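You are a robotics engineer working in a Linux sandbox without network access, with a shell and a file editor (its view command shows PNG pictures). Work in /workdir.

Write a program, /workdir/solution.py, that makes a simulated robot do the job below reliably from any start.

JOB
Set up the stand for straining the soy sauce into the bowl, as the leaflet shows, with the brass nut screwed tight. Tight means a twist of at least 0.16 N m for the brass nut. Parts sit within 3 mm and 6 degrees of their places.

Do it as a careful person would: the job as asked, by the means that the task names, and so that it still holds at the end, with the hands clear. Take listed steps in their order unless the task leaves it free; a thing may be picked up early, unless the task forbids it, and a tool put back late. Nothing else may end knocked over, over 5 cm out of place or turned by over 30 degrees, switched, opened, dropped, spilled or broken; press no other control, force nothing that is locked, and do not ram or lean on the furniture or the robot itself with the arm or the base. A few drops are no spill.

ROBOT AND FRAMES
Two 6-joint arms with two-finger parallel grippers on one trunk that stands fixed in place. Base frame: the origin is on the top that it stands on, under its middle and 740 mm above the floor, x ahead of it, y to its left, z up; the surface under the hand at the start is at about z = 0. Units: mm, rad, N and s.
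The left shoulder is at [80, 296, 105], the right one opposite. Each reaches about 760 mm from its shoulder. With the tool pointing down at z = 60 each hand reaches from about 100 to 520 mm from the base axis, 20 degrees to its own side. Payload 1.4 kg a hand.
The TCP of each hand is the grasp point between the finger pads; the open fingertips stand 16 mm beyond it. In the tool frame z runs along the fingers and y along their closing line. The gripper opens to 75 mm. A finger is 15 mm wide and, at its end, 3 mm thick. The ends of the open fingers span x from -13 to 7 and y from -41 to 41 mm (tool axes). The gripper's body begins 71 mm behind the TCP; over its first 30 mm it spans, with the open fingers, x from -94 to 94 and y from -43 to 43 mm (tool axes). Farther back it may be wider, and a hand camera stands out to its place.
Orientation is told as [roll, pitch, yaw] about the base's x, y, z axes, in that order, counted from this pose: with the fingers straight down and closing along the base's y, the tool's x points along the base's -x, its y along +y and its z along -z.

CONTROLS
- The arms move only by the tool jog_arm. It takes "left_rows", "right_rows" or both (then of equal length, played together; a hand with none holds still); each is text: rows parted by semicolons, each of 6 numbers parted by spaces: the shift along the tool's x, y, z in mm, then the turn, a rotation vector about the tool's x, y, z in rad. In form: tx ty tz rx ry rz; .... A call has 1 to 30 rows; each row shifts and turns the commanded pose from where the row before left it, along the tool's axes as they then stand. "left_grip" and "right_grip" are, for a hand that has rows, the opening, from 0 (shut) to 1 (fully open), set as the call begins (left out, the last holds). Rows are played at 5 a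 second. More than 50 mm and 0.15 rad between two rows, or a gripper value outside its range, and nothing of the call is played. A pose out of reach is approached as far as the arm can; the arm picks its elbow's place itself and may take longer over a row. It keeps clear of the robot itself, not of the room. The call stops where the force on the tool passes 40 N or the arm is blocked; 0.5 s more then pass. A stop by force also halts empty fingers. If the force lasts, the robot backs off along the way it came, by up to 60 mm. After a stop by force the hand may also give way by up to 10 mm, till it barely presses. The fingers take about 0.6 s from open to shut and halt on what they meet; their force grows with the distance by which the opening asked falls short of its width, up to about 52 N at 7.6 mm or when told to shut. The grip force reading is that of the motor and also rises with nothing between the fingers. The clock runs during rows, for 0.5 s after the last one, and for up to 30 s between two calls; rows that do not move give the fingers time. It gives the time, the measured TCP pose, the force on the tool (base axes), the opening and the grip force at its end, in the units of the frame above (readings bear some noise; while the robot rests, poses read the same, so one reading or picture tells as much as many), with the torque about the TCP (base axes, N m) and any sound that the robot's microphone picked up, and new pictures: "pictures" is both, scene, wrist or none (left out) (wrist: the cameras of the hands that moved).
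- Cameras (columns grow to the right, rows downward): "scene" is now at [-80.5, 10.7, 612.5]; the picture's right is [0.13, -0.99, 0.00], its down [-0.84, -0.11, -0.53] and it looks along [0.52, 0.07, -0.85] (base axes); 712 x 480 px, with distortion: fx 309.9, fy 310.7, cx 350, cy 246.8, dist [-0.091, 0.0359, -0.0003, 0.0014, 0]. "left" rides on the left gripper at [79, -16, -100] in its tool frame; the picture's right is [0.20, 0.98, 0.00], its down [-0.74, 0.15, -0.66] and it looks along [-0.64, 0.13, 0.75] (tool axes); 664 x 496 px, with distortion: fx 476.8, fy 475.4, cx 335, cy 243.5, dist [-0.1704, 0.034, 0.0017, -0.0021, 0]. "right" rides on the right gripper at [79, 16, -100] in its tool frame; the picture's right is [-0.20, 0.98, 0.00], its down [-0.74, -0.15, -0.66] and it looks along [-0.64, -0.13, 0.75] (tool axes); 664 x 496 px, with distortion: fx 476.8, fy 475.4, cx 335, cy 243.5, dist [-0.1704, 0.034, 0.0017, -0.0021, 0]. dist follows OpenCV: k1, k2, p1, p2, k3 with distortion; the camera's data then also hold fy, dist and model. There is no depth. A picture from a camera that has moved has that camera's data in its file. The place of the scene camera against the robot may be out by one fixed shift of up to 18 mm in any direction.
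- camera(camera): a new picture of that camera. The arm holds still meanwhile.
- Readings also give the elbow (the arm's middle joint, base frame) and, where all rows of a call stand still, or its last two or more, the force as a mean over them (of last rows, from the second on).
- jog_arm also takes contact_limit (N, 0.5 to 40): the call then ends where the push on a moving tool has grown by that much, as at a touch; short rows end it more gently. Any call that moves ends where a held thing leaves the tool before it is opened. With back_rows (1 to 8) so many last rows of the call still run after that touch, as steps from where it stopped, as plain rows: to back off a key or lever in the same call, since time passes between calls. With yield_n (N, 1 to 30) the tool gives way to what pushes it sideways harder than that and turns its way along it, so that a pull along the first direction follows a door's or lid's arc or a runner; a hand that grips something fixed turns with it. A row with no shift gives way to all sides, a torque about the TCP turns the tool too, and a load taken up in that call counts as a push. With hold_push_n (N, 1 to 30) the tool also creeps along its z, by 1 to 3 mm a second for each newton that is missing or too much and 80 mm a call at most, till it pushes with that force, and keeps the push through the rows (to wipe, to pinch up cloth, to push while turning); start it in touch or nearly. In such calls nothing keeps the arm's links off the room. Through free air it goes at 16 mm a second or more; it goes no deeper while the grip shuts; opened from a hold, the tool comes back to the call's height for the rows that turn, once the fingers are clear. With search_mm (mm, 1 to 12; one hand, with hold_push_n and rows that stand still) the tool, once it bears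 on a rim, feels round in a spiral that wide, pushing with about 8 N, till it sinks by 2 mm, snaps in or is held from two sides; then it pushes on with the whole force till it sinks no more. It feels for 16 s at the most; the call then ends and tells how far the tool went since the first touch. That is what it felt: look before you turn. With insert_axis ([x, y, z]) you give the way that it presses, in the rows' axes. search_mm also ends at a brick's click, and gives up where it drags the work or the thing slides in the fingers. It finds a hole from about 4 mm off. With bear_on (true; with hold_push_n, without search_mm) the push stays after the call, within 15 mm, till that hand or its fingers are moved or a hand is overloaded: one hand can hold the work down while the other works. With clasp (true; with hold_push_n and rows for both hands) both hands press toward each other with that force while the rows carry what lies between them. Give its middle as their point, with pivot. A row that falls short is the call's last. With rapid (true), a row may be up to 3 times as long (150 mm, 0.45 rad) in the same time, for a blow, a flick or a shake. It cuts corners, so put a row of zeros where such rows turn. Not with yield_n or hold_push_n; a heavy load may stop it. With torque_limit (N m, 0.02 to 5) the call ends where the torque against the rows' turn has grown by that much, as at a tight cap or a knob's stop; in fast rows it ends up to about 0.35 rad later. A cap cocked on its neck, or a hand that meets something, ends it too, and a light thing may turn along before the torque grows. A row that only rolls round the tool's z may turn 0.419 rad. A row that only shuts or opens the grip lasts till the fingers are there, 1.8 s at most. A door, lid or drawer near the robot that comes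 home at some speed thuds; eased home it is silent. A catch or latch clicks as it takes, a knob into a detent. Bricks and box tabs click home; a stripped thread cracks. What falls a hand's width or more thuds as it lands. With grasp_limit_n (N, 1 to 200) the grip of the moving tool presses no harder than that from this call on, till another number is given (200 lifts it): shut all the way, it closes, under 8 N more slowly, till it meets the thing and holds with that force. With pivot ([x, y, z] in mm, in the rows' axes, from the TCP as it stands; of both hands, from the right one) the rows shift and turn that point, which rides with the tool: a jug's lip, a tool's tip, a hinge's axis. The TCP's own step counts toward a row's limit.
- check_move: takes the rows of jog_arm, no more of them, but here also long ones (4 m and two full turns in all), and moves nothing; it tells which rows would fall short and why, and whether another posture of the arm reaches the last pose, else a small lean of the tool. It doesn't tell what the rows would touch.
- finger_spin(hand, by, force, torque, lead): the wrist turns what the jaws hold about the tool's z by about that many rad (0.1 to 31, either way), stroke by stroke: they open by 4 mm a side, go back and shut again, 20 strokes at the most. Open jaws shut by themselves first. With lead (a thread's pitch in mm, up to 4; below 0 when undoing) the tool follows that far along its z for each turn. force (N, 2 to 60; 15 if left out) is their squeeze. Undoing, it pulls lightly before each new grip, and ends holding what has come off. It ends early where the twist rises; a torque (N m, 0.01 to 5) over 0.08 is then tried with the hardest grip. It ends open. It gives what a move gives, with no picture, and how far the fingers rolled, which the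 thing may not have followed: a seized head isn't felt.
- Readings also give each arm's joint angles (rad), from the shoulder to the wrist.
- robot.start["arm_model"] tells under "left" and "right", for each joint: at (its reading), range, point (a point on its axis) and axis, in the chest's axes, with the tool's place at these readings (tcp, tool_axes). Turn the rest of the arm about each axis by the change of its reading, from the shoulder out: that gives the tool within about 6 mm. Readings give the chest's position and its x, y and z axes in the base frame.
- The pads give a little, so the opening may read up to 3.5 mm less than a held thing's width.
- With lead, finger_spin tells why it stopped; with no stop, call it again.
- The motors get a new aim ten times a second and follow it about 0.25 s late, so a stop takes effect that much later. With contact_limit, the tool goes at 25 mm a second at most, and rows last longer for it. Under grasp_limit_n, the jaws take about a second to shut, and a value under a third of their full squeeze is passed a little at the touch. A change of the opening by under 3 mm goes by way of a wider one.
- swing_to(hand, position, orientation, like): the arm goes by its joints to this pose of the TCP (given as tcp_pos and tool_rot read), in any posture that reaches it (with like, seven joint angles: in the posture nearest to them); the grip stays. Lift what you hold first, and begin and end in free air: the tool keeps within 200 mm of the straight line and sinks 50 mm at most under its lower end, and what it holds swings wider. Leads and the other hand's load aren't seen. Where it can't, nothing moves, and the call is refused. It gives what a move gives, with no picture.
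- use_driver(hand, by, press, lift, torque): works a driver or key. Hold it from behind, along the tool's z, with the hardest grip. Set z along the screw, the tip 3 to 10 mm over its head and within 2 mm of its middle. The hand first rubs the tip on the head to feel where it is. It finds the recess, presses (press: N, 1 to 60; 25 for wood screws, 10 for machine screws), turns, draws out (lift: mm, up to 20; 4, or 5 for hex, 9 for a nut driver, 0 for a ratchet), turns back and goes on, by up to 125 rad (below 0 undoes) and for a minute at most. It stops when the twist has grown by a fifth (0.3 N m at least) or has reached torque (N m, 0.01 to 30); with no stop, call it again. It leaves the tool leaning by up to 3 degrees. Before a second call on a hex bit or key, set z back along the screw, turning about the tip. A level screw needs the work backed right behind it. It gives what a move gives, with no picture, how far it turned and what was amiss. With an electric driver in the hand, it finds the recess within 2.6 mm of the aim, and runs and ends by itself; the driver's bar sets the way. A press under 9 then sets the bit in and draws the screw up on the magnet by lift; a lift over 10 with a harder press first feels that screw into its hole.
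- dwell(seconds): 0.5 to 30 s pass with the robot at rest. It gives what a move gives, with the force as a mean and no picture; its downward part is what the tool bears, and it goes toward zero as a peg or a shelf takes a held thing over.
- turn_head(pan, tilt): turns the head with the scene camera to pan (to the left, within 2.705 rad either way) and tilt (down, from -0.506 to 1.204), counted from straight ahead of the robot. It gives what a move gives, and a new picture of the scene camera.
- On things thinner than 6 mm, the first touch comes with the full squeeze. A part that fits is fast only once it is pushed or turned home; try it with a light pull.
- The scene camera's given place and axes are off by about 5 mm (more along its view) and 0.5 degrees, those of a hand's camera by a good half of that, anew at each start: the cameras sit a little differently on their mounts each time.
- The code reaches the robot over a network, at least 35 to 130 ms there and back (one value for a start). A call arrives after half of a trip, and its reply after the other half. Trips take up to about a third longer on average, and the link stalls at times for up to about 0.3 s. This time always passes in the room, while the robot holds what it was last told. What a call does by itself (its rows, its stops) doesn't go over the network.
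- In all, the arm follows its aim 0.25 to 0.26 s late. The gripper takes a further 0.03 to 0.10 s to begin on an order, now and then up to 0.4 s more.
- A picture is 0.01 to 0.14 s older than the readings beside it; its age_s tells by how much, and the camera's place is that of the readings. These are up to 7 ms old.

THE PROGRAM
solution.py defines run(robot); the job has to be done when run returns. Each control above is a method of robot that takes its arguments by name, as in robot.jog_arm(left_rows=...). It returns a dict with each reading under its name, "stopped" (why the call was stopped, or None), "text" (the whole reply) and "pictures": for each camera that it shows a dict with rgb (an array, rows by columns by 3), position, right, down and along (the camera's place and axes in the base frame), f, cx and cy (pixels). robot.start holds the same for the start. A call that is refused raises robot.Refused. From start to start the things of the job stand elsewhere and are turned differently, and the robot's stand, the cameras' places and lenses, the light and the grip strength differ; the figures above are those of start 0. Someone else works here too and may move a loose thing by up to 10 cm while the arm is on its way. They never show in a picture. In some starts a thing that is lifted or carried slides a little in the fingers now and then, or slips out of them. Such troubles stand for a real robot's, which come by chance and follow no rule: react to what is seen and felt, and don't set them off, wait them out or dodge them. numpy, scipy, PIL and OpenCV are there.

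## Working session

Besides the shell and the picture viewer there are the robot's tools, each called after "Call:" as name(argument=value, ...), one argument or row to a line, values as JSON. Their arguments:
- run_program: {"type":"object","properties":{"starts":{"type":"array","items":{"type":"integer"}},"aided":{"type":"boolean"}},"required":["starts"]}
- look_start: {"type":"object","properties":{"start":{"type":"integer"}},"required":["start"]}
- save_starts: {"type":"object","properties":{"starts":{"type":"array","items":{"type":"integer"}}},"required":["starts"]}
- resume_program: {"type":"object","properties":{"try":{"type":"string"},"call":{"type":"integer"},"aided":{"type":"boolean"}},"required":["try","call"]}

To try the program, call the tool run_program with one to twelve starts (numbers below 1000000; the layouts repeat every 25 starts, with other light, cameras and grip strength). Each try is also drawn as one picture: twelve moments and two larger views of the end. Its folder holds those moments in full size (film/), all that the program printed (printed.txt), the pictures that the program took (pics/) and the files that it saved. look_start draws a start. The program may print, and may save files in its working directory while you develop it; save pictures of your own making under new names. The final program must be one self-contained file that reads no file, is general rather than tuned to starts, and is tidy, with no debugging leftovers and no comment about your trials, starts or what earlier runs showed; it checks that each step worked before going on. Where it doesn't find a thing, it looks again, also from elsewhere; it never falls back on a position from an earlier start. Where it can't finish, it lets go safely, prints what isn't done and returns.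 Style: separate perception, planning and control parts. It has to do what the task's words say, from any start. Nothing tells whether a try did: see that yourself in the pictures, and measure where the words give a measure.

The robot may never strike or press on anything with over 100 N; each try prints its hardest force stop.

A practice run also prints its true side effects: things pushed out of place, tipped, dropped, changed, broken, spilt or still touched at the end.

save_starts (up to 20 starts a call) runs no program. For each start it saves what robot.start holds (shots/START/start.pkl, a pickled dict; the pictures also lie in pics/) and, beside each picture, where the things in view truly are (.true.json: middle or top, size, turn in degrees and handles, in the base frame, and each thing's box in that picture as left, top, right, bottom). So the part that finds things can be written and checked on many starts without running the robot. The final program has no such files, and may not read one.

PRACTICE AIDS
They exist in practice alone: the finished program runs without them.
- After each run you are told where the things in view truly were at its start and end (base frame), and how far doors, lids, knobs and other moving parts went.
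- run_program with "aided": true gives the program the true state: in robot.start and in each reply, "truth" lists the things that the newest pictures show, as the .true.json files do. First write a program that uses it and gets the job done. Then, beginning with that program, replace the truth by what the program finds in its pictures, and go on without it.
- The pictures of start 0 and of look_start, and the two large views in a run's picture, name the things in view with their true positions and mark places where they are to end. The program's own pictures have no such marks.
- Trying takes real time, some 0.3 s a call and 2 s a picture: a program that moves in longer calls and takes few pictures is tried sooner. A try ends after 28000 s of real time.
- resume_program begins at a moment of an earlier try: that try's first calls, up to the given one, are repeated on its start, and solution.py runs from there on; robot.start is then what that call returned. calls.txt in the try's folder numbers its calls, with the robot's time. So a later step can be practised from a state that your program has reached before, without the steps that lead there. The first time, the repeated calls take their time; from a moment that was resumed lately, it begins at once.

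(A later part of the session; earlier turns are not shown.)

View /workdir/runs/043_start905/film.png

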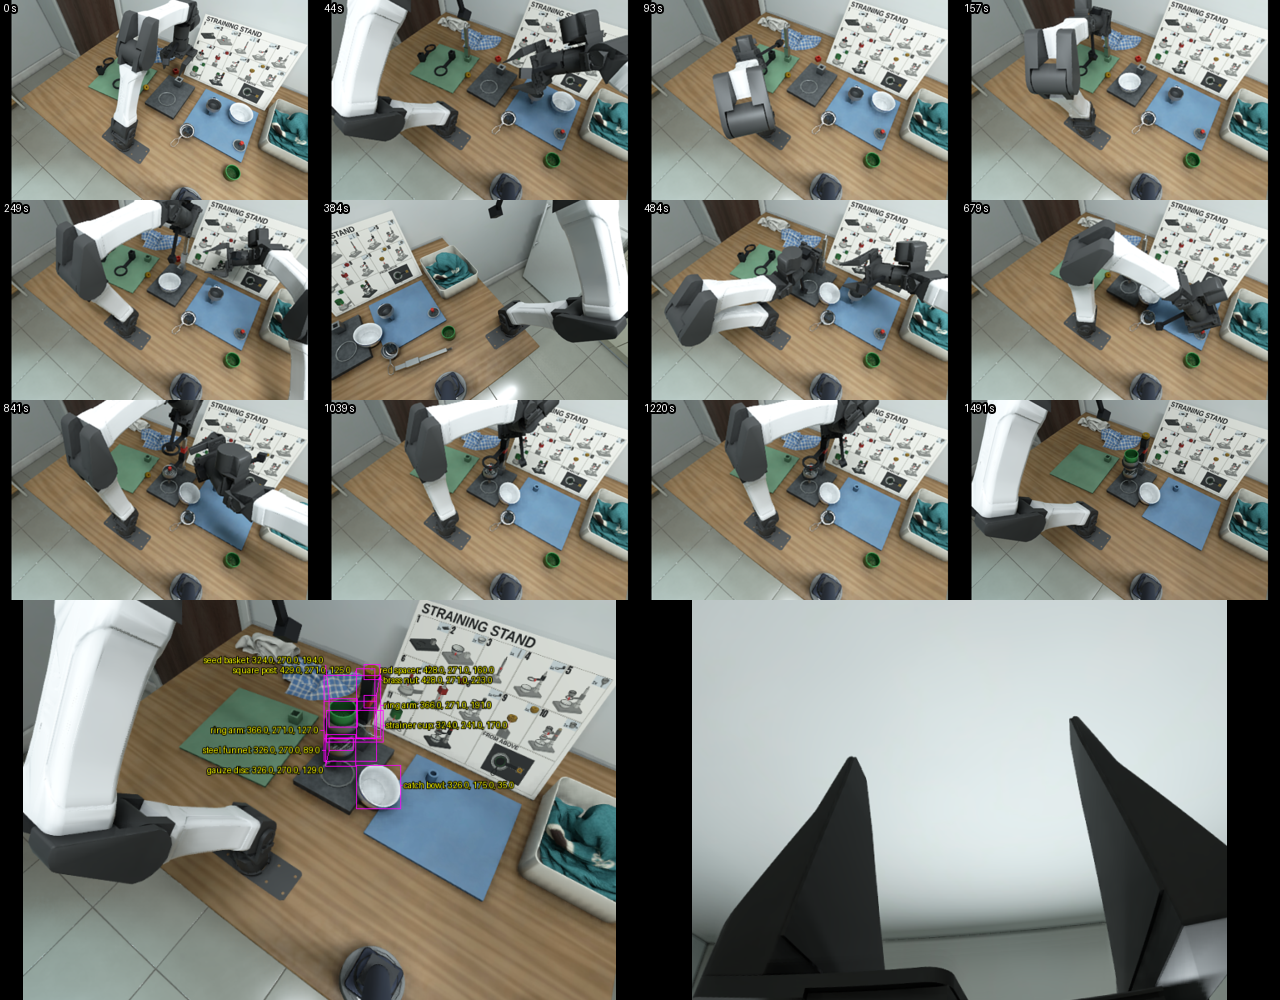

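View /workdir/runs/043_start919/film.png

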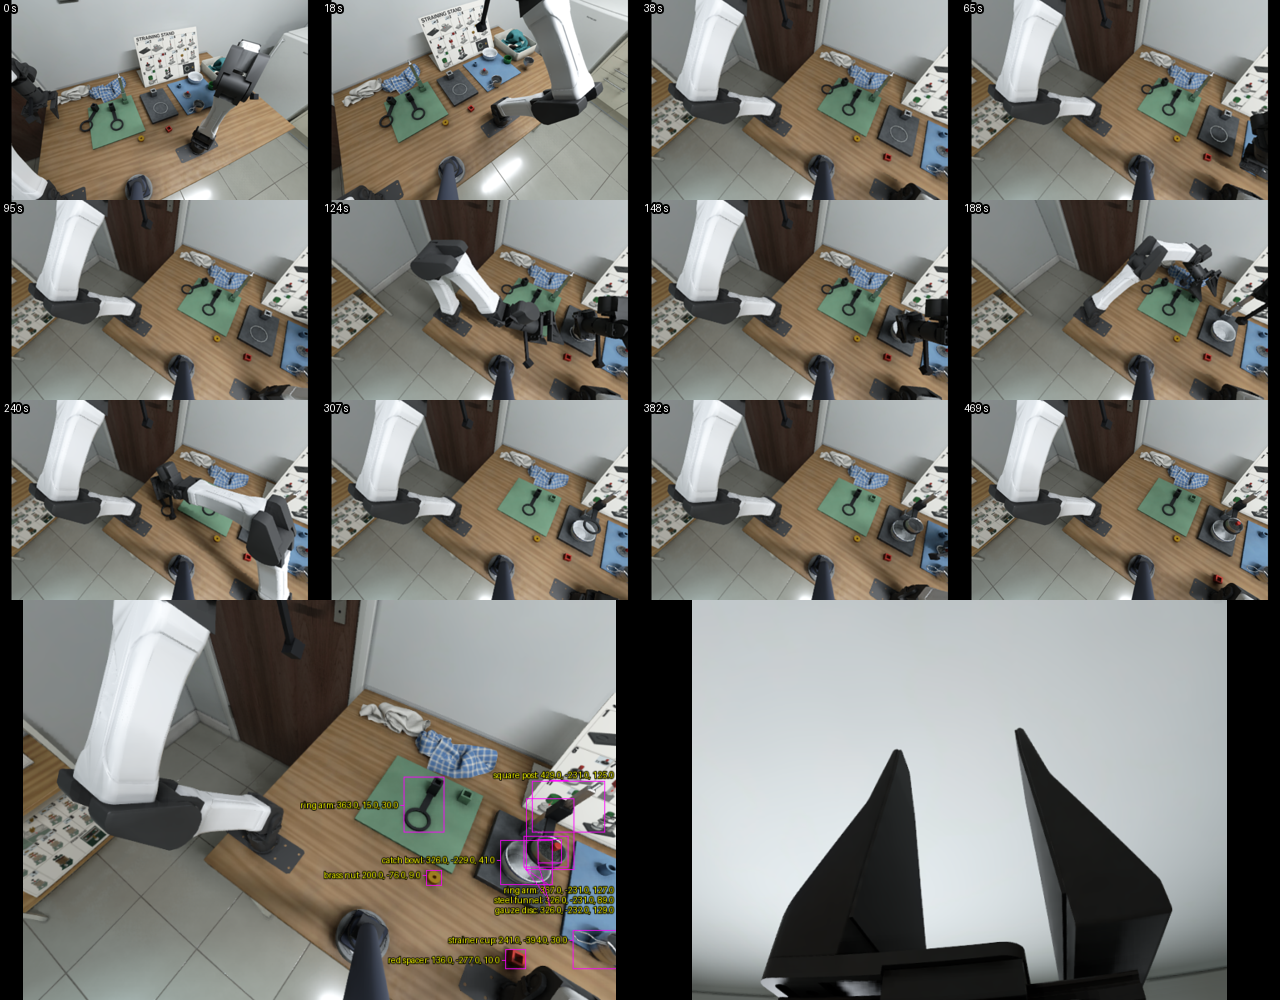

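```bash
cd /workdir; cat src/42_plans.py src/40_room.py
```

```text
# =============================================================================
# Planning: grips, regrasps and viewpoints
# =============================================================================

STAND_OFF = 50.0                                                # the straight way in and out along the fingers
JAW_ROOM = 18.0                                                 # opening beyond a part's width
LIFT = 30.0                                                     # the straight way up from the table
SPARE_RISE = 8.0                                                # how much more a part rises than frees it
PAD_POINTS = [(-4.0, 0.0, 0.0), (-1.0, 5.0, 0.2), (1.5, 10.0, 0.8)]   # x and z on the pad, and their cost
REGRASP_COST, GUARD_COST, DROOP_COST, STRETCH_COST, FAILURE_COST = 20.0, 24.0, 10.0, 12.0, 8.0


def opening_for(kind):
    return min(kind.width + JAW_ROOM, FULL_OPENING)


@lru_cache(maxsize=None)
def grips_for(kind):
    """Tool poses in a part's axes at which only the pads touch it, and the cost of each."""
    leans = np.radians([*range(-165, -24, 15), *range(-24, 90, 6), *range(90, 181, 15)])
    leans = leans[abs(leans) <= kind.lean]
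    pad_x, pad_z, pad_costs = np.array(PAD_POINTS).T
    grips = products(kind.pinches, turn(Y, -leans), DOWN, shift(-pad_x, 0, -pad_z))
    costs = np.tile(pad_costs * (0.5 + (kind.width / 28) ** 2), len(grips) // len(pad_costs))
    part = [Obstacle.of_solid(kind.solid, np.eye(4))]
    for opening, back, needed in [(kind.width + 6, 0, 1.0)] + [(opening_for(kind), back, 4.0) for back in (0, 20)]:
        centres, radii = hand_spheres(None, round(opening))
        gaps = np.concatenate([gaps_to(part, apply(some, centres - back * UP), radii, 5.0)
                               for some in np.array_split(grips, 1 + len(grips) // 500)])
        grips, costs = grips[gaps > needed], costs[gaps > needed]
    return grips, costs


def hold_costs(room, kind, tools, rise):
    """The cost of holding a part at each tool pose, with the way in, the way out and a straight rise."""
    shape, tools = tools.shape[:-2], tools.reshape(-1, 4, 4)
    least_gap, leeway = (-1.0, JOINT_LEEWAY) if room.tight else (2.0, 0.0)
    wide, shut = opening_for(kind), kind.width
    ways = [(0, 0, wide), (0, STAND_OFF, wide), (rise, 0, shut), (0, 0, shut), (0, STAND_OFF / 2, wide)]
    ways += [(height, 0, shut) for height in np.linspace(0, rise, int(rise / 35) + 2)[1:-1]]
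    alive, costs, gaps = np.nonzero(tools[:, 2, 2] < 0.2)[0], np.zeros(len(tools)), np.full(len(tools), np.inf)
    for up, back, _ in ways[:3]:
        costs[alive] += strain(room.postures(shift(0, 0, up) @ tools[alive] @ shift(0, 0, -back)), leeway) / 3
        alive = alive[np.isfinite(costs[alive])]
    for up, back, opening in ways:
        if not len(alive):
            break
        postures = room.postures(shift(0, 0, up) @ tools[alive] @ shift(0, 0, -back))
        gaps[alive] = np.minimum(gaps[alive], room.gaps(postures, opening))
        alive = alive[gaps[alive] > least_gap]
    result = np.full(len(tools), np.inf)
    if len(alive):
        guard_gaps = np.min([room.guard_gaps(room.postures(tools[alive] @ shift(0, 0, -back)), wide, 12.0)
                             for back in (0, STAND_OFF)], 0)
        stretch = ramp(room.postures(shift(0, 0, rise) @ tools[alive])[:, 2], 0.9, 0.5)
        result[alive] = (costs[alive] + 4 * np.exp(-gaps[alive] / 3.5) + GUARD_COST * ramp(guard_gaps, 12, 0)
                         + DROOP_COST * ramp(room.droops(tools[alive]), 45, 60) + STRETCH_COST * stretch ** 2)
    return result.reshape(shape)


@dataclass
class Stop:
    """A pose to which a part may be taken, and what it still costs to get it from there to its seat."""
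    pose: np.ndarray
    rise: float
    value: float = 0.0


class Transfer:
    """The cheapest way to bring a part to its seat: straight, or by setting it down and taking it anew."""

    def __init__(self, world, part, seat, rise, failed):
        """Poses of the tool that have failed before are avoided where there are others."""
        self.world, self.part, self.kind, self.failed = world, part, part.kind, failed
        self.rooms = {(side, tight): Room(world, arm, [part], alone=True, tight=tight)
                      for side, arm in world.arms.items() for tight in (False, True)}
        self.grips, self.grip_costs = grips_for(self.kind)
        self.seat = Stop(seat, rise)
        self.stops, self.spare = [self.seat], spare_poses(world, part)
        self.onward = {side: self.costs_at(side, self.seat, self.grips).min(1) for side in SIDES}

    def costs_at(self, side, stop, grips, tight=False):
        """Costs by grip and by symmetry of the part."""
        tools = stop.pose @ self.kind.symmetry @ grips[:, None]
        likeness = sum(np.exp(-(norm(apply(tools - tool, HAND_MARKS)).max(-1) / 70) ** 2) for tool in self.failed)
        return hold_costs(self.rooms[side, tight], self.kind, tools, stop.rise) + FAILURE_COST * likeness

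    def best_pick(self, stop, tight=False):
        """The cost, the side and the tool pose of the best way to take the part on from a stop."""
        choices = [(np.inf, "", None)]
        for side, onward in self.onward.items():
            useful = np.isfinite(onward)
            if useful.any():
                costs = self.costs_at(side, stop, self.grips[useful], tight) + (onward + self.grip_costs)[useful, None]
                grip, turned = np.unravel_index(costs.argmin(), costs.shape)
                choices.append((costs.min(), side, stop.pose @ self.kind.symmetry[turned] @ self.grips[useful][grip]))
        return min(choices, key=lambda choice: choice[0])

    def widen(self, favoured):
        """Allow the part to be set down in some more places.  Returns False when there are no more.

        Only some grips are tried there, first those that are favoured for each side.
        """
        poses = next(self.spare, None)
        if poses is None:
            return False
        stops = [Stop(pose, LIFT) for pose in poses]
        for stop in stops:
            stop.value = REGRASP_COST + self.best_pick(stop)[0]
        stops = [stop for stop in stops if np.isfinite(stop.value)]
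        for side, marks in favoured.items():
            onward, some = self.onward[side], np.argsort(RANDOM.random(len(self.grips)) - marks)[:400]
            for stop in stops:
                onward[some] = np.minimum(onward[some], self.costs_at(side, stop, self.grips[some]).min(1) + stop.value)
        self.stops += stops
        return True

    def pick(self, rise):
        """The side and the tool pose with which to take the part where it lies, if need be with no room to spare."""
        here = Stop(self.part.pose(), rise)
        for tight in (False, True):
            cost, side, tool = self.best_pick(here, tight)
            if cost >= REGRASP_COST:
                possible = {each: np.isfinite(self.costs_at(each, here, self.grips, tight)).any(1) for each in SIDES}
                if not np.any(list(possible.values())):
                    continue
                while cost >= (np.inf if self.stops[1:] else REGRASP_COST) and self.widen(possible):
                    cost, side, tool = self.best_pick(here, tight)
            if np.isfinite(cost):
                return side, tool
        raise Setback("no way was found to take it up")

    def destination(self, side):
        """The stop to go to with the part as it is held, and the part's pose there."""
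        grip = inverse(self.part.relative())[None]
        while True:
            for stop in sorted(self.stops, key=lambda stop: stop.value):
                costs = self.costs_at(side, stop, grip, tight=True)[0]
                if np.isfinite(costs.min()):
                    return stop, stop.pose @ self.kind.symmetry[costs.argmin()]
            if not self.widen(dict.fromkeys(SIDES, 0)):
                raise Setback("no place was found to take it to")


def clearing_height(world, part):
    """How far a part must rise straight up to be free of the table and of what is round it."""
    heights = np.arange(0.0, 140.0, 4.0)
    room = Room(world, world.arms["left"], [part], alone=True)
    clouds = apply(shift(0, 0, heights) @ part.pose(), part.solid.cloud)
    return heights[room.gaps_of(clouds, np.zeros(clouds.shape[1]), 8.0) > 6].min(initial=heights[-1]) + SPARE_RISE


def clear_places(world, part):
    """Level places with room round them, best first, spread over the part of the table that the arms reach."""
    heights = world.top_at(TABLE_GRID).reshape(TABLE_SHAPE).astype(np.float32)
    free = (world.is_open(TABLE_GRID, [part]) & (world.table_depth > 20)).reshape(TABLE_SHAPE) & (heights < BASE_HEIGHT)
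    level = cv2.morphologyEx(heights, cv2.MORPH_GRADIENT, np.ones((3, 3))) == 0
    space, flat = (8 * cv2.distanceTransform(mask.astype(np.uint8), cv2.DIST_L2, 3).ravel() for mask in (free, level))
    radius = min(part.solid.radius, 45)
    marks = np.minimum(space - radius, 50) + 0.3 * np.minimum(flat, 90) - 0.15 * norm((TABLE_GRID - (330, 0)) * (1.5, 0.6))
    marks[(flat < radius + 4) | (space < radius + 15) | (TABLE_GRID[:, 0] > 470)] = -np.inf
    places = []
    while len(places) < 16 and np.isfinite(marks.max()):
        places.append(shift(*TABLE_GRID[marks.argmax()], heights.ravel()[marks.argmax()]))
        marks[norm(TABLE_GRID - places[-1][:2, 3]) < 80] = -np.inf
    return places


def spare_poses(world, part, last_resort=()):
    """Batches of poses in which a part could be set down: the usual way, its other safe ways, then any given ones."""
    places, room = clear_places(world, part), Room(world, world.arms["left"], [part], alone=True)
    groups = [*part.kind.resting_poses[not part.kind.stands:], *last_resort]
    for group, first in itertools.product(groups, range(0, len(places), 4)):
        poses = products(places[first:first + 4], group[RANDOM.integers(2) if len(group) > 1 else 0::2])
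        clouds = apply(poses, part.solid.cloud)
        tops = world.top_at(clouds[..., :2].reshape(-1, 2)).reshape(len(poses), -1)
        gaps = gaps_to(room.obstacles, clouds + 16 * UP, np.zeros(clouds.shape[1]), 16.0)
        yield poses[(np.ptp(tops, axis=1) == 0) & (gaps > 14)]


def best_stroke(world, part, seat):
    """The side, the grip and the headings with which a part on its seat is best turned clockwise."""
    grips, grip_costs = grips_for(part.kind)
    steps, choices = -np.arange(72) * np.pi / 36, []
    for side, arm in world.arms.items():
        room = Room(world, arm, [part], alone=True)
        worst = costs = hold_costs(room, part.kind, seat @ turn(Z, steps) @ grips[:, None], 10.0) + grip_costs[:, None]
        for length in range(1, 20):
            worst = np.maximum(worst, np.roll(costs, -length, 1))
            grip, first = np.unravel_index(worst.argmin(), worst.shape)
            choices.append((worst.min() + 60 / length, side, grips[grip], steps[first] + steps[:length + 1]))
    cost, *stroke = min(choices, key=lambda choice: choice[0])
    if not np.isfinite(cost):
        raise Setback("no way was found to turn it")
    return stroke


def viewpoints(room, target, distance, elevation, unlike=()):
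    """Postures, best first, in which a hand's camera has a clear view of a point.

    The wished distance and elevation are met where the arm can; so is the wish to look
    across some directions.
    """
    azimuths, elevations, ranges, rolls = (axis.ravel() for axis in np.meshgrid(
        np.arange(24) * np.pi / 12, np.radians([6, 15, 25, 35, 45, 55, 68]),
        distance * np.array([0.85, 1, 1.25, 1.6]), np.radians([0, 30, -30, 60, -60, 90, -90])))
    sights = shift(*target) @ turn(Z, azimuths) @ turn(Y, elevations + np.pi / 2)
    cameras = sights @ shift(0, 0, -ranges) @ turn(Z, rolls - np.pi / 2) @ turn(X, -0.16)
    postures = room.postures(cameras @ inverse(room.arm.lens()))
    costs = (0.4 * strain(postures) + 4 * np.log(ranges / distance) ** 2 + 2.5 * (elevations - elevation) ** 2
             + 0.1 * norm(np.nan_to_num(postures) - room.arm.posture) + 0.15 * RANDOM.random(len(ranges)))
    for direction in unlike:
        costs += 3 * (sights[:, :3, 2] @ direction) ** 4
    order = np.argsort(costs)[:min(400, np.isfinite(costs).sum())]
    rays = apply(sights[order], np.linspace(-45, -0.75 * distance, 12)[:, None] * UP)
    costs[order] += 0.25 * (14 - room.gaps_of(rays, np.zeros(12), 14.0))
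    order = order[room.gaps(postures[order], FULL_OPENING, enough=31.0) > 30]
    return [(costs[index], postures[index]) for index in sorted(order, key=lambda index: costs[index])]


def sweep_spots(world, first):
    """Spots that between them cover the part of the table within reach, the nearest to a given one first."""
    spots = TABLE_GRID[(world.table_depth > 40) & (TABLE_GRID[:, 0] > 90) & (TABLE_GRID[:, 0] < 560)]
    spots = spots[np.argsort(norm(spots - first))]
    while len(spots):
        yield spots[0]
        spots = spots[norm(spots - spots[0]) > 200]
# =============================================================================
# Planning: free space and routes
# =============================================================================

JOINT_REACH_LOW = np.array([-2.0, -1.2, 0.52, -1.465, -1.35, -1.87])
JOINT_REACH_HIGH = np.array([2.0, 1.95, 2.9, 1.465, 1.35, 1.87])
JOINT_LEEWAY = np.array([0.1, 0.1, 0.04, 0.03, 0.1, 0.1])   # kept in reserve, since no part is held quite as planned
ROUTE_GAP, ARM_MARGIN, GUARD_MARGIN, DOUBT_MARGIN = 18.0, 8.0, 10.0, 8.0
HAND_MARKS = np.array([(0.0, 0, 10), (80, 0, -100), (-44, 0, -166)])   # points by which a hand's travel is measured


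@dataclass
class Obstacle:
    low: np.ndarray
    high: np.ndarray
    distance: object

    @classmethod
    def of_solid(cls, solid, pose, margin=0.0):
        corners, back = apply(pose, solid.corners), inverse(pose)
        return cls(corners.min(0) - margin, corners.max(0) + margin,
                   lambda points: solid.distance(apply(back, points)) - margin)

    @classmethod
    def of_capsule(cls, start, end, radius):
        start, end = np.array(start, float), np.array(end, float)
        return cls(np.minimum(start, end) - radius, np.maximum(start, end) + radius,
                   lambda points: segment_distance(points, start, end) - radius)

    @classmethod
    def of_spheres(cls, centres, radii):
        def distance(points):
            return np.min([norm(points - centre) - radius for centre, radius in zip(centres, radii)], 0)

        return cls((centres - radii[:, None]).min(0), (centres + radii[:, None]).max(0), distance)


def gaps_to(obstacles, points, radii, enough):
    """For each set of spheres, the gap to the nearest obstacle; gaps beyond enough are not told apart."""
    gaps = np.full(len(points), float(enough))
    points, reach = np.ascontiguousarray(np.moveaxis(points, 2, 0), np.float32), np.float32(radii + enough)
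    low, high = points - reach, points + reach
    lowest, highest = low.min(2).T, high.max(2).T
    for obstacle in obstacles:
        near = np.nonzero((lowest < obstacle.high).all(1) & (highest > obstacle.low).all(1) & (gaps > -15))[0]
        within = (low[:, near] < obstacle.high[:, None, None]) & (high[:, near] > obstacle.low[:, None, None])
        rows, columns = np.nonzero(within.all(0))
        if len(rows):
            np.minimum.at(gaps, near[rows], obstacle.distance(points[:, near[rows], columns].T) - radii[columns])
    return gaps


def arm_obstacles(arm, links, margin):
    """An arm with its links at some poses."""
    centres, radii = arm_spheres(arm.side, links, arm.opening)
    groups = [slice(0, 7), slice(7, len(LINK_RADII)), np.nonzero(radii[len(LINK_RADII):] > 5)[0] + len(LINK_RADII)]
    fingers = apply(links[5] @ WRIST_TO_TOOL, np.array([(x, y * (arm.opening / 2 + 5), z) for y in (-1, 1)
                                                        for x, z in [(-3, 4), (-14, -22), (-15, -48), (-50, -48)]]))
    return ([Obstacle.of_spheres(centres[group], radii[group] + margin) for group in groups]
            + [Obstacle.of_spheres(fingers, np.tile([13.0, 23.0, 26.0, 26.0], 2) + margin)])


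def strain(postures, leeway=0.0):
    """How awkward postures are: near the ends of the joints, or far out.  Infinite where out of reach."""
    margins = np.minimum(postures - JOINT_REACH_LOW, JOINT_REACH_HIGH - postures)
    wrist = (UPPER_ARM * np.sin(postures[..., 1]) - FOREARM_RISE * np.cos(postures[..., 1] + postures[..., 2])
             + FOREARM * np.sin(postures[..., 1] + postures[..., 2]))
    costs = (np.exp(-np.maximum(margins, 0) / 0.12).sum(-1) + 0.3 * postures[..., 4] ** 2 + 0.08 * postures[..., 5] ** 2
             + (wrist / 450) ** 2 + np.exp(-wrist / 40))
    return np.where((margins > -leeway).all(-1) & (wrist > -10), costs, np.inf)


class Room:
    """What one arm has to keep clear of: things where they truly are, and the robot as its own guard reckons it."""

    def __init__(self, world, arm, skip=(), alone=False, ahead=(), tight=False):
        """Some things may be skipped; the other arm may count as parked, or as going on to more poses of its tool.

        Where it is tight, as for a part that is held already, the reserves of room and of reach may be used up.
        """
        self.arm, self.base, self.bends, self.tight = arm, arm.base(), arm.bends(arm.posture), tight
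        self.doubt = 24.0 * 0.3 ** arm.looks
        other = next(each for each in world.arms.values() if each is not arm)
        feet = [shift(*foot[:2, 3], 0) for foot in ARM_FEET.values()]
        mast = [Obstacle.of_capsule(*capsule) for capsule in MAST]
        self.obstacles = mast + [Obstacle.of_solid(FOOT, foot) for foot in feet]
        self.obstacles += [Obstacle.of_solid(body.solid, body.pose(), 0 if body.trusted or tight else DOUBT_MARGIN)
                           for body in world.bodies if body not in skip and body.carrier not in world.arms.values()]
        self.guarded = [Obstacle.of_solid(GUARDED_FOOT, foot, GUARD_MARGIN) for foot in feet]
        self.guarded += [Obstacle.of_solid(GUARDED_MAST, np.eye(4), GUARD_MARGIN), mast[1]]
        for posture in [PARKED] if alone else [other.posture, *map(other.posture_for, ahead)]:
            links = other.links(posture)
            self.obstacles += arm_obstacles(other, links, ARM_MARGIN)
            self.guarded += arm_obstacles(other, ARM_FEET[other.side] @ link_poses(posture), GUARD_MARGIN)
            if other.load and not alone:
                self.obstacles.append(Obstacle.of_solid(other.load.solid, links[5] @ WRIST_TO_TOOL @ other.load.relative()))

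    def postures(self, tools):
        return solve_joints(inverse(self.base) @ tools) - self.bends

    def tools(self, postures):
        return self.base @ tool_pose(postures + self.bends)

    def droops(self, tools):
        """How far the tool truly is, at some poses, from where the motors tell it to be."""
        return norm((tools - ARM_FEET[self.arm.side] @ tool_pose(self.postures(tools)))[..., :3, 3])

    def gaps_of(self, points, radii, enough):
        """For each set of spheres, the gap to the table or the nearest obstacle."""
        gaps = gaps_to(self.obstacles, points, radii, enough + self.doubt)
        return np.minimum(gaps, (points[..., 2] - radii).min(1)) - self.doubt

    def gaps(self, postures, opening, cargo=np.zeros((0, 3)), enough=12.0):
        """The gap that the arm, its hand and some carried points (tool axes) leave in each posture."""
        if len(postures) > 600:
            return np.concatenate([self.gaps(chunk, opening, cargo, enough) for chunk in np.array_split(postures, 2)])
        links = self.base @ link_poses(postures + self.bends)
        points, radii = arm_spheres(self.arm.side, links, opening)
        moving = np.r_[LINK_INDEX > 1, np.ones(len(radii) - len(LINK_INDEX), bool)]
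        gaps = self.gaps_of(np.concatenate([points[:, moving], apply(links[:, 5] @ WRIST_TO_TOOL, cargo)], 1),
                            np.r_[radii[moving], np.zeros(len(cargo))], enough)
        return np.minimum(gaps, self.guard_gaps(postures, opening, enough))

    def guard_gaps(self, postures, opening, enough):
        """The gap that each posture leaves to where the robot would stop the arm."""
        links = ARM_FEET[self.arm.side] @ link_poses(postures)
        points, radii = arm_spheres(self.arm.side, links, opening)
        hand = np.array([index for index in range(len(LINK_RADII), len(radii)) if radii[index] > 5 or index % 3 == 0])
        own = segment_distance(points[:, hand], links[:, 1, None, :3, 3], links[:, 2, None, :3, 3]) - radii[hand]
        moving = np.r_[np.nonzero(LINK_INDEX > 1)[0], hand]
        return np.minimum(gaps_to(self.guarded, points[:, moving], radii[moving], enough), own.min(1) - GUARDED_ARM)

    def route(self, goal):
        """Corners of a short joint path to a posture, found in a road map whose edges are checked on demand."""
        arm, start = self.arm, self.arm.posture
        cargo = apply(arm.load.relative(), arm.load.solid.cloud) if arm.load else np.zeros((0, 3))

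        def gaps(postures):
            return self.gaps(postures, arm.opening, cargo, ROUTE_GAP)

        ends = np.array([start, goal])
        end_gaps, end_marks = gaps(ends) - 2.5, self.marks(ends)

        def is_free(postures):
            away = norm(self.marks(postures)[:, None] - end_marks).max(2)
            return gaps(postures) >= np.minimum((end_gaps + 0.12 * np.maximum(away - 15, 0)).min(1), ROUTE_GAP - 0.1)

        def edge_is_free(a, b):
            length = norm(np.diff(self.marks(np.linspace(a, b, 6)), axis=0)).max(1).sum()
            return is_free(np.linspace(a, b, 2 + int(length / 7))).all()

        if edge_is_free(start, goal):
            return ends
        for count in (60, 0, 200):
            nodes = self.waypoints(ends, count)
            nodes = np.vstack([ends, nodes[is_free(nodes)]])
            marks = self.marks(nodes)
            lengths = norm(marks[:, None] - marks).mean(2) + 40 * norm(nodes[:, None] - nodes) + 30
            lengths[0, 1] = lengths[1, 0] = np.inf
            checked = np.zeros(lengths.shape, bool)
            for _ in range(200 + 2 * count):
                total, previous = dijkstra(lengths, indices=1, return_predecessors=True)
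                if not np.isfinite(total[0]):
                    break
                path = [0]
                while path[-1] != 1:
                    path.append(previous[path[-1]])
                for a, b in zip(path, path[1:]):
                    if not (checked[a, b] or edge_is_free(nodes[a], nodes[b])):
                        lengths[a, b] = lengths[b, a] = np.inf
                        break
                    checked[a, b] = checked[b, a] = True
                else:
                    return nodes[path]
        raise Setback(f"no free route for the {arm.side} arm")

    def marks(self, postures):
        return apply(self.tools(postures), HAND_MARKS)

    def waypoints(self, ends, count):
        """Postures that may lead round obstacles: the ends backed off or raised, and others between them."""
        tools = self.tools(ends)
        eased = [shift(0, 0, rise) @ tools @ shift(0, 0, -back) for rise in (0, 40, 90, 160) for back in (0, 50, 110)]
        eased = self.postures(np.concatenate(eased[1:]))
        eased = np.vstack([eased[np.isfinite(strain(eased))], PARKED, [(end[0], *PARKED[1:]) for end in ends]])
        pairs = np.vstack([ends, eased])[RANDOM.integers(len(eased) + 2, size=(2, count))]
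        mixed = pairs[0] + (pairs[1] - pairs[0]) * RANDOM.random((count, 1)) + RANDOM.normal(size=(count, 6)) * 0.18
        return np.vstack([eased, np.clip(mixed, JOINT_REACH_LOW, JOINT_REACH_HIGH)])
```

```bash
cd /workdir; awk 'NR>=95 && NR<=235' runs/043_start905/calls.txt | cut -c1-170; ls runs/043_start905/pics | grep png | tr '\n' ' ' | cut -c1-1500
```

```text
95 174.1 s camera
96 177.2 s jog_arm
97 177.3 s camera
98 177.7 s camera
99 180.7 s jog_arm
100 180.7 s camera
101 181.2 s camera
102 184.1 s jog_arm
103 184.2 s camera
104 184.6 s camera
105 187.5 s jog_arm
106 187.6 s camera
107 188.0 s camera
108 191.4 s jog_arm
109 191.4 s camera
110 191.8 s camera
111 194.5 s jog_arm
112 194.6 s camera
113 195.1 s camera
114 200.9 s jog_arm
115 201.7 s jog_arm
116 201.8 s camera
117 202.2 s camera
118 204.7 s jog_arm
119 210.1 s jog_arm
120 211.1 s jog_arm
121 211.2 s camera
122 211.6 s camera
123 214.3 s jog_arm
124 214.4 s camera
125 214.8 s camera
126 220.7 s jog_arm
127 221.7 s jog_arm
128 221.8 s camera
129 222.1 s camera
130 224.4 s jog_arm
131 230.0 s jog_arm
132 231.0 s jog_arm
133 231.1 s camera
134 231.5 s camera
135 233.8 s jog_arm
136 236.3 s jog_arm
137 238.8 s jog_arm
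138 238.9 s camera
139 239.3 s camera
140 242.2 s jog_arm
141 242.3 s camera
142 242.7 s camera
143 245.5 s jog_arm
144 245.6 s camera
145 246.0 s camera
146 248.9 s jog_arm
147 249.0 s camera
148 249.4 s camera
149 252.7 s jog_arm
150 252.8 s camera
151 253.2 s camera
152 259.1 s jog_arm
153 259.9 s jog_arm
154 260.0 s camera
155 260.4 s camera
156 262.9 s jog_arm
157 268.3 s jog_arm
158 269.1 s jog_arm
159 269.2 s camera
160 269.6 s camera
161 272.3 s jog_arm
162 274.7 s jog_arm
163 274.8 s camera
164 275.1 s camera
165 278.3 s jog_arm
166 278.4 s camera
167 278.8 s camera
168 281.6 s jog_arm
169 281.7 s camera
170 282.2 s camera
171 285.0 s jog_arm
172 285.1 s camera
173 285.5 s camera
174 288.8 s jog_arm
175 288.9 s camera
176 289.3 s camera
177 295.2 s jog_arm
178 295.9 s jog_arm
179 296.0 s camera
180 296.4 s camera
181 299.3 s jog_arm
182 299.4 s camera
183 299.9 s camera
184 305.9 s jog_arm
185 306.9 s jog_arm
186 307.0 s camera
187 309.3 s camera
188 312.6 s jog_arm
189 313.6 s jog_arm
190 313.7 s camera
191 317.6 s jog_arm
192 317.7 s camera
193 319.1 s jog_arm
194 319.2 s camera
195 323.2 s jog_arm
196 323.3 s camera
197 324.8 s jog_arm
198 324.9 s camera
199 330.8 s jog_arm
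200 335.1 s jog_arm
201 335.1 s camera
202 336.7 s jog_arm
203 336.8 s camera
204 340.8 s jog_arm
205 340.9 s camera
206 342.4 s jog_arm
207 342.5 s camera
208 344.2 s jog_arm
209 351.0 s jog_arm
210 352.9 s jog_arm
211 353.0 s camera
212 355.4 s jog_arm
213 356.4 s jog_arm
214 357.4 s jog_arm
215 358.8 s jog_arm
216 359.6 s jog_arm
217 360.6 s jog_arm
218 362.2 s jog_arm
219 362.3 s camera
220 368.0 s jog_arm
221 368.1 s camera
222 373.1 s jog_arm
223 373.2 s camera
224 376.4 s jog_arm
225 376.5 s camera
226 382.6 s jog_arm
227 384.5 s turn_head
228 386.0 s turn_head
229 387.5 s turn_head
230 394.5 s jog_arm
231 394.6 s camera
232 397.1 s jog_arm
233 402.7 s jog_arm
234 402.8 s camera
235 405.1 s jog_arm
000_left.png 000_right.png 000_scene.png 008_left.png 010_left.png 012_right.png 014_right.png 015_scene.png 016_scene.png 017_scene.png 020_left.png 022_left.png 027_right.png 029_right.png 034_left.png 036_left.png 039_left.png 041_left.png 044_left.png 048_left.png 050_left.png 053_left.png 058_left.png 060_left.png 063_left.png 066_left.png 069_left.png 073_right.png 075_right.png 077_left.png 078_right.png 081_left.png 082_right.png 084_left.png 085_right.png 087_left.png 088_right.png 093_left.png 094_right.png 099_left.png 101_left.png 103_left.png 107_left.png 109_left.png 113_right.png 115_right.png 118_left.png 119_right.png 121_left.png 122_right.png 124_left.png 125_right.png 128_left.png 129_right.png 131_left.png 132_right.png 134_left.png 135_right.png 139_left.png 140_right.png 144_left.png 145_right.png 148_left.png 149_right.png 152_left.png 153_right.png 158_left.png 159_right.png 164_left.png 165_right.png 167_left.png 168_right.png 170_left.png 171_right.png 174_left.png 175_right.png 177_left.png 178_right.png 181_left.png 182_right.png 187_left.png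 188_right.png 191_left.png 192_right.png 195_left.png 196_right.png 198_left.png 199_right.png 201_left.png 202_right.png 204_left.png 205_right.png 209_left.png 210_right.png 212_left.png 213_right.png 216_left.png 217_right.png 224_left.png 226_left.png 228_left.png 230_left.png 232_left.png 236_left.png 238_left.png 240_left.png 242_left.png 247_left.png 255_left.png 257_left.png 260_left.png 262_left.png 
```

```bash
cd /workdir; cat src/64_fitting.py; sed -n 1,60p src/62_porter.py; sed -n 140,260p src/62_porter.py
```

```text
# =============================================================================
# The job: fitting a part
# =============================================================================

HOVER = 14.0   # the height over the mouth of a seat to which a part is carried
NUDGES = [(0, 0), (0, 0), (1.5, 0), (-1.5, 0), (0, 1.5), (0, -1.5)]
LIGHT_PUSHES, FIRM_PUSHES = (0.8, 2.5), (2.5, 4.5, 7.0)


class Insertion:
    """Lowers a held part onto its seat, under the eyes of the other hand's camera."""

    def __init__(self, porter, hand, step, pose):
        self.porter, self.hand, self.step = porter, hand, step
        self.part, self.host = hand.arm.load, porter.things[step.host]
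        self.seat = inverse(self.host.pose()) @ pose
        self.cameras = [hand.side]
        self.last_drop = np.clip(0.3 * step.travel, 2.2, 6.0)   # where a fingertip meets the stand first

    def tool_at(self, height, nudge=(0, 0)):
        return self.host.pose() @ shift(*nudge, height) @ self.seat @ inverse(self.part.relative())

    @property
    def tip(self):
        """The middle of the edge that touches first, in tool axes."""
        return (self.part.relative() @ inverse(self.seat) @ self.step.bearing)[:3, 3]

    @property
    def place(self):
        """Where that point is from its place on the seat, in the host's axes."""
        return (inverse(self.host.pose()) @ self.hand.arm.pose() @ shift(*self.tip) - self.step.bearing)[:3, 3]

    @property
    def height(self):
        return self.place[2]

    def ahead(self):
        """Poses of the tool that the other arm has to leave free."""
        return [self.tool_at(self.step.travel / 2), self.tool_at(0), self.tool_at(0) @ shift(0, 0, -STAND_OFF)]

    def watch(self):
        if not self.porter.measure_hold(self.hand, self.cameras):
            raise Setback("it has moved too far in the fingers")

    def approach(self):
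        """Carry the part over its seat, and have it looked at there from two sides."""
        self.porter.carry(self.hand, self.tool_at(self.step.travel + HOVER) @ self.part.relative())
        held = self.porter.measure_hold(self.hand, self.cameras)
        witness, arm = self.porter.rig.other(self.hand), self.hand.arm
        mouth = (self.host.pose() @ self.step.bearing)[:3, 3] + self.step.travel * UP
        unlike = [arm.pose()[:3, 1]]
        witness.set_opening(FULL_OPENING)
        for _ in range(2):
            found = self.porter.scout.aim(mouth, 220.0, 0.3, unlike, [witness], self.ahead())
            self.cameras = [self.hand.side] + [witness.side] * bool(found)
            self.porter.measure_hold(self.hand, self.cameras[1:])
            unlike = [witness.arm.camera()[:3, 2], arm.camera()[:3, 2]]
        if not held:
            self.watch()
        if not arm.posture_for(self.tool_at(self.step.travel + HOVER))[2] > (JOINT_REACH_LOW - JOINT_LEEWAY)[2]:
            raise Setback("with this hold the arm would be at full stretch")

    def line_up(self, nudge):
        """Bring the part just over the mouth of its seat, again and again till it comes to rest in line."""
        if self.height < self.step.travel + 2:
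            self.hand.glide(self.tool_at(self.step.travel + 8), 25.0, free=False)
        for height in (8.0, 4.0, 4.0, 4.0):
            self.hand.swoop(self.tool_at(self.step.travel + height, nudge), self.tip, 10.0)
            self.watch()
            if height < 5 and norm(self.place[:2] - nudge) < 0.6 + 0.3 * self.step.play[0]:
                return

    def ease_to(self, height, slack, pushes):
        """Ease the part down where it has stuck short of a height.  Returns whether it got within some slack of it."""
        self.watch()
        for push in pushes:
            if self.height < height + slack:
                break
            self.wiggle(self.tool_at(max(self.height - 2, height)), push)
            self.watch()
            if self.height > height + slack + 4:
                self.hand.glide(self.tool_at(max(self.height - 20, height)), 20.0, free=False)
        return self.height < height + slack

    def lower_to(self, height, slack, pushes):
        self.hand.glide(self.tool_at(height), 10.0 + 0.6 * abs(self.height - height), free=False)
        return self.ease_to(height, slack, pushes)

    def wiggle(self, tool, push):
        """Bear down gently while feeling round in a widening and narrowing spiral, and twisting a little."""
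        phases = np.arange(1, 25) / 24
        radii, angles = 3.0 * np.sin(np.pi * phases) ** 0.7, 6 * np.pi * phases
        tip = shift(*(tool @ shift(*self.tip))[:3, 3])
        twist = 0.0 if self.part.kind.symmetry is ROUND else 0.05
        twists = tip @ turn(Z, twist * np.sin(4 * np.pi * phases)) @ inverse(tip)
        tools = shift(radii * np.cos(angles), radii * np.sin(angles), 0) @ twists @ tool
        self.hand.follow(self.hand.arm.posture_for(tools), force=-push * UP, free=False)
        self.hand.relax()

    def enter(self, nudge):
        """Go just into the mouth.  Returns whether the part went in."""
        depth = min(7.0, 0.5 * self.step.travel)
        self.hand.swoop(self.tool_at(self.step.travel - depth, nudge), self.tip, depth + 8, free=False)
        return self.ease_to(self.step.travel - depth, max(depth - 3.5, 2.0), LIGHT_PUSHES)

    def drive_home(self):
        """Go by stages to a little beyond the seat.  Returns whether the part got there, or near enough to settle."""
        stages = np.linspace(self.height, 0, 2 + int(self.height / 45))[1:-1]
        if not all(self.lower_to(height, 12.0, FIRM_PUSHES) for height in stages):
            return False
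        return self.lower_to(-1.0, 2.5, FIRM_PUSHES[:2]) or self.ease_to(-1.0, 1 + self.last_drop, FIRM_PUSHES[1:])

    def run(self):
        self.approach()
        for nudge in NUDGES:
            self.line_up(nudge)
            if self.enter(nudge) and (self.step.thread or self.drive_home()):
                return self.porter.let_go(self.hand, self.host)
        raise Setback("it would not go onto its seat")
# =============================================================================
# The job: taking up, carrying and setting down
# =============================================================================

GRIP_FORCE = 28.0
EMPTY = 1.5                                         # the most that jaws read when shut on nothing
GRASPED = spread((2, 0.4, 2), (0.04, 0.06, 0.04))   # how far closing fingers may move a part (tool axes)
SLIDE = spread((4, 0.1, 4), (0.02, 0.1, 0.02))      # how far it may slide between them later
SWINGS = turn(Y, np.array([0, 0.25, -0.25, 0.5, -0.5, 0.8, -0.8]))


def narrowest(kind):
    """The least that jaws read when shut on a part."""
    return max(kind.width - 4.5, EMPTY)


def slid_poses(arm, part, left_at):
    """Poses in the fingers to which a part may have swung or sunk, slid along its shaft, or stayed behind."""
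    downward = -arm.pose()[2, :3] * (1, 0, 1)
    return np.concatenate([products(shift(*np.outer(downward, (0, 10, 20))), SWINGS, part.relative()),
                           part.relative() @ shift(0, 0, np.arange(-part.kind.shaft, part.kind.shaft, 10)),
                           products(inverse(arm.pose()), left_at)])


class Porter:
    """Takes parts up, carries them and sets them down, watching all the while."""

    def __init__(self, scout):
        self.scout, self.rig, self.world, self.things = scout, scout.rig, scout.world, scout.things
        self.failed = []   # poses of a tool at which the present step has gone wrong

    @contextmanager
    def trying(self, tool):
        """Remember a pose of the tool if what is done there fails."""
        try:
            yield
        except Setback:
            self.failed.append(tool)
            raise

    def holder(self, part):
        """The hand that holds a part, if any."""
        return next((hand for hand in self.rig.hands.values() if hand.arm.load is part), None)

    def grasp(self, hand, part, off_centre):
        """Shut the fingers on a part that stands so far off their middle."""
        relative = shift(0, -off_centre, 0) @ inverse(hand.arm.pose()) @ part.pose()
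        hand.close(GRIP_FORCE)
        if not narrowest(part.kind) < hand.arm.opening < part.kind.width + 4:
            part.trusted = False
            hand.set_opening(opening_for(part.kind))
            raise Setback("the fingers did not close on it")
        part.put(hand.arm, relative, carried(inverse(relative), GRASPED), carried(inverse(relative), SLIDE))
        hand.take_load(part)

    def let_go(self, hand, carrier):
        """Open the fingers and draw them back; the part stays about where it is."""
        part, pose = hand.arm.load, hand.arm.load.pose()
        hand.take_load(None)
        part.put(carrier, pose if carrier is None else inverse(carrier.pose()) @ pose, resting_spread(part.kind, pose))
                raise Setback("it is not where it was")
            tool = part.pose() @ grip @ shift(0, 0, -back)
            if norm((tool - hand.arm.pose())[:3, 3]) > 4:
                hand.glide(tool)
            hand.trim(tool, np.zeros(3), 1.2 if back == 0 else 3.0)
        return (inverse(hand.arm.pose()) @ tool)[1, 3]

    def carry(self, hand, pose):
        """Take a held part through free air to a pose."""
        self.rig.go(hand, hand.arm.posture_for(pose @ inverse(hand.arm.load.relative())))

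    def set_down(self, hand, pose):
        """Stand a held part on a flat top."""
        part = hand.arm.load
        self.carry(hand, shift(0, 0, LIFT) @ pose)
        self.measure_hold(hand, [hand.side])
        tool = pose @ inverse(part.relative())
        hand.glide(shift(0, 0, 6) @ tool)
        hand.trim(shift(0, 0, 6) @ tool, np.zeros(3), 2.5)
        hand.glide(shift(0, 0, -1.5) @ tool, 15.0, free=False)
        self.let_go(hand, None)
        part.trusted = self.scout.look(hand.side)[1].get(part, 0.0) >= 0.6

    def put_aside(self, hand, anyhow):
        """Set a held part down, to be looked at anew; it stays in the hand where there is no room for that.

        Anyhow: if need be just as it hangs, or as it would hang from upright fingers.
        """
        part = hand.arm.load
        room = Room(self.world, hand.arm, [part], alone=True, tight=True)
        hanging = [ROUND @ part.kind.grounded(pose) for pose in (part.pose(), DOWN @ part.relative())] * anyhow
        self.rig.park(self.rig.other(hand))
        for batch in spare_poses(self.world, part, hanging):
            poses = products(batch, part.kind.symmetry)
            costs = hold_costs(room, part.kind, poses @ inverse(part.relative()), LIFT)
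            if np.isfinite(costs).any():
                self.set_down(hand, poses[costs.argmin()])
                part.trusted = False
                return

    def bring(self, part, seat, rise):
        """Get a part into a hand that can reach its seat.  Returns the hand, and the part's pose on the seat."""
        for _ in range(4):
            hand = self.holder(part)
            if not hand:
                self.scout.clear_doubts(part)
            transfer = Transfer(self.world, part, seat, rise, self.failed)
            hand = hand or self.pick(part, transfer)
            stop, pose = transfer.destination(hand.side)
            if stop is transfer.seat:
                return hand, pose
            with self.trying(pose @ inverse(part.relative())):
                self.set_down(hand, pose)
        raise Setback("no grip brought it to its seat")
```

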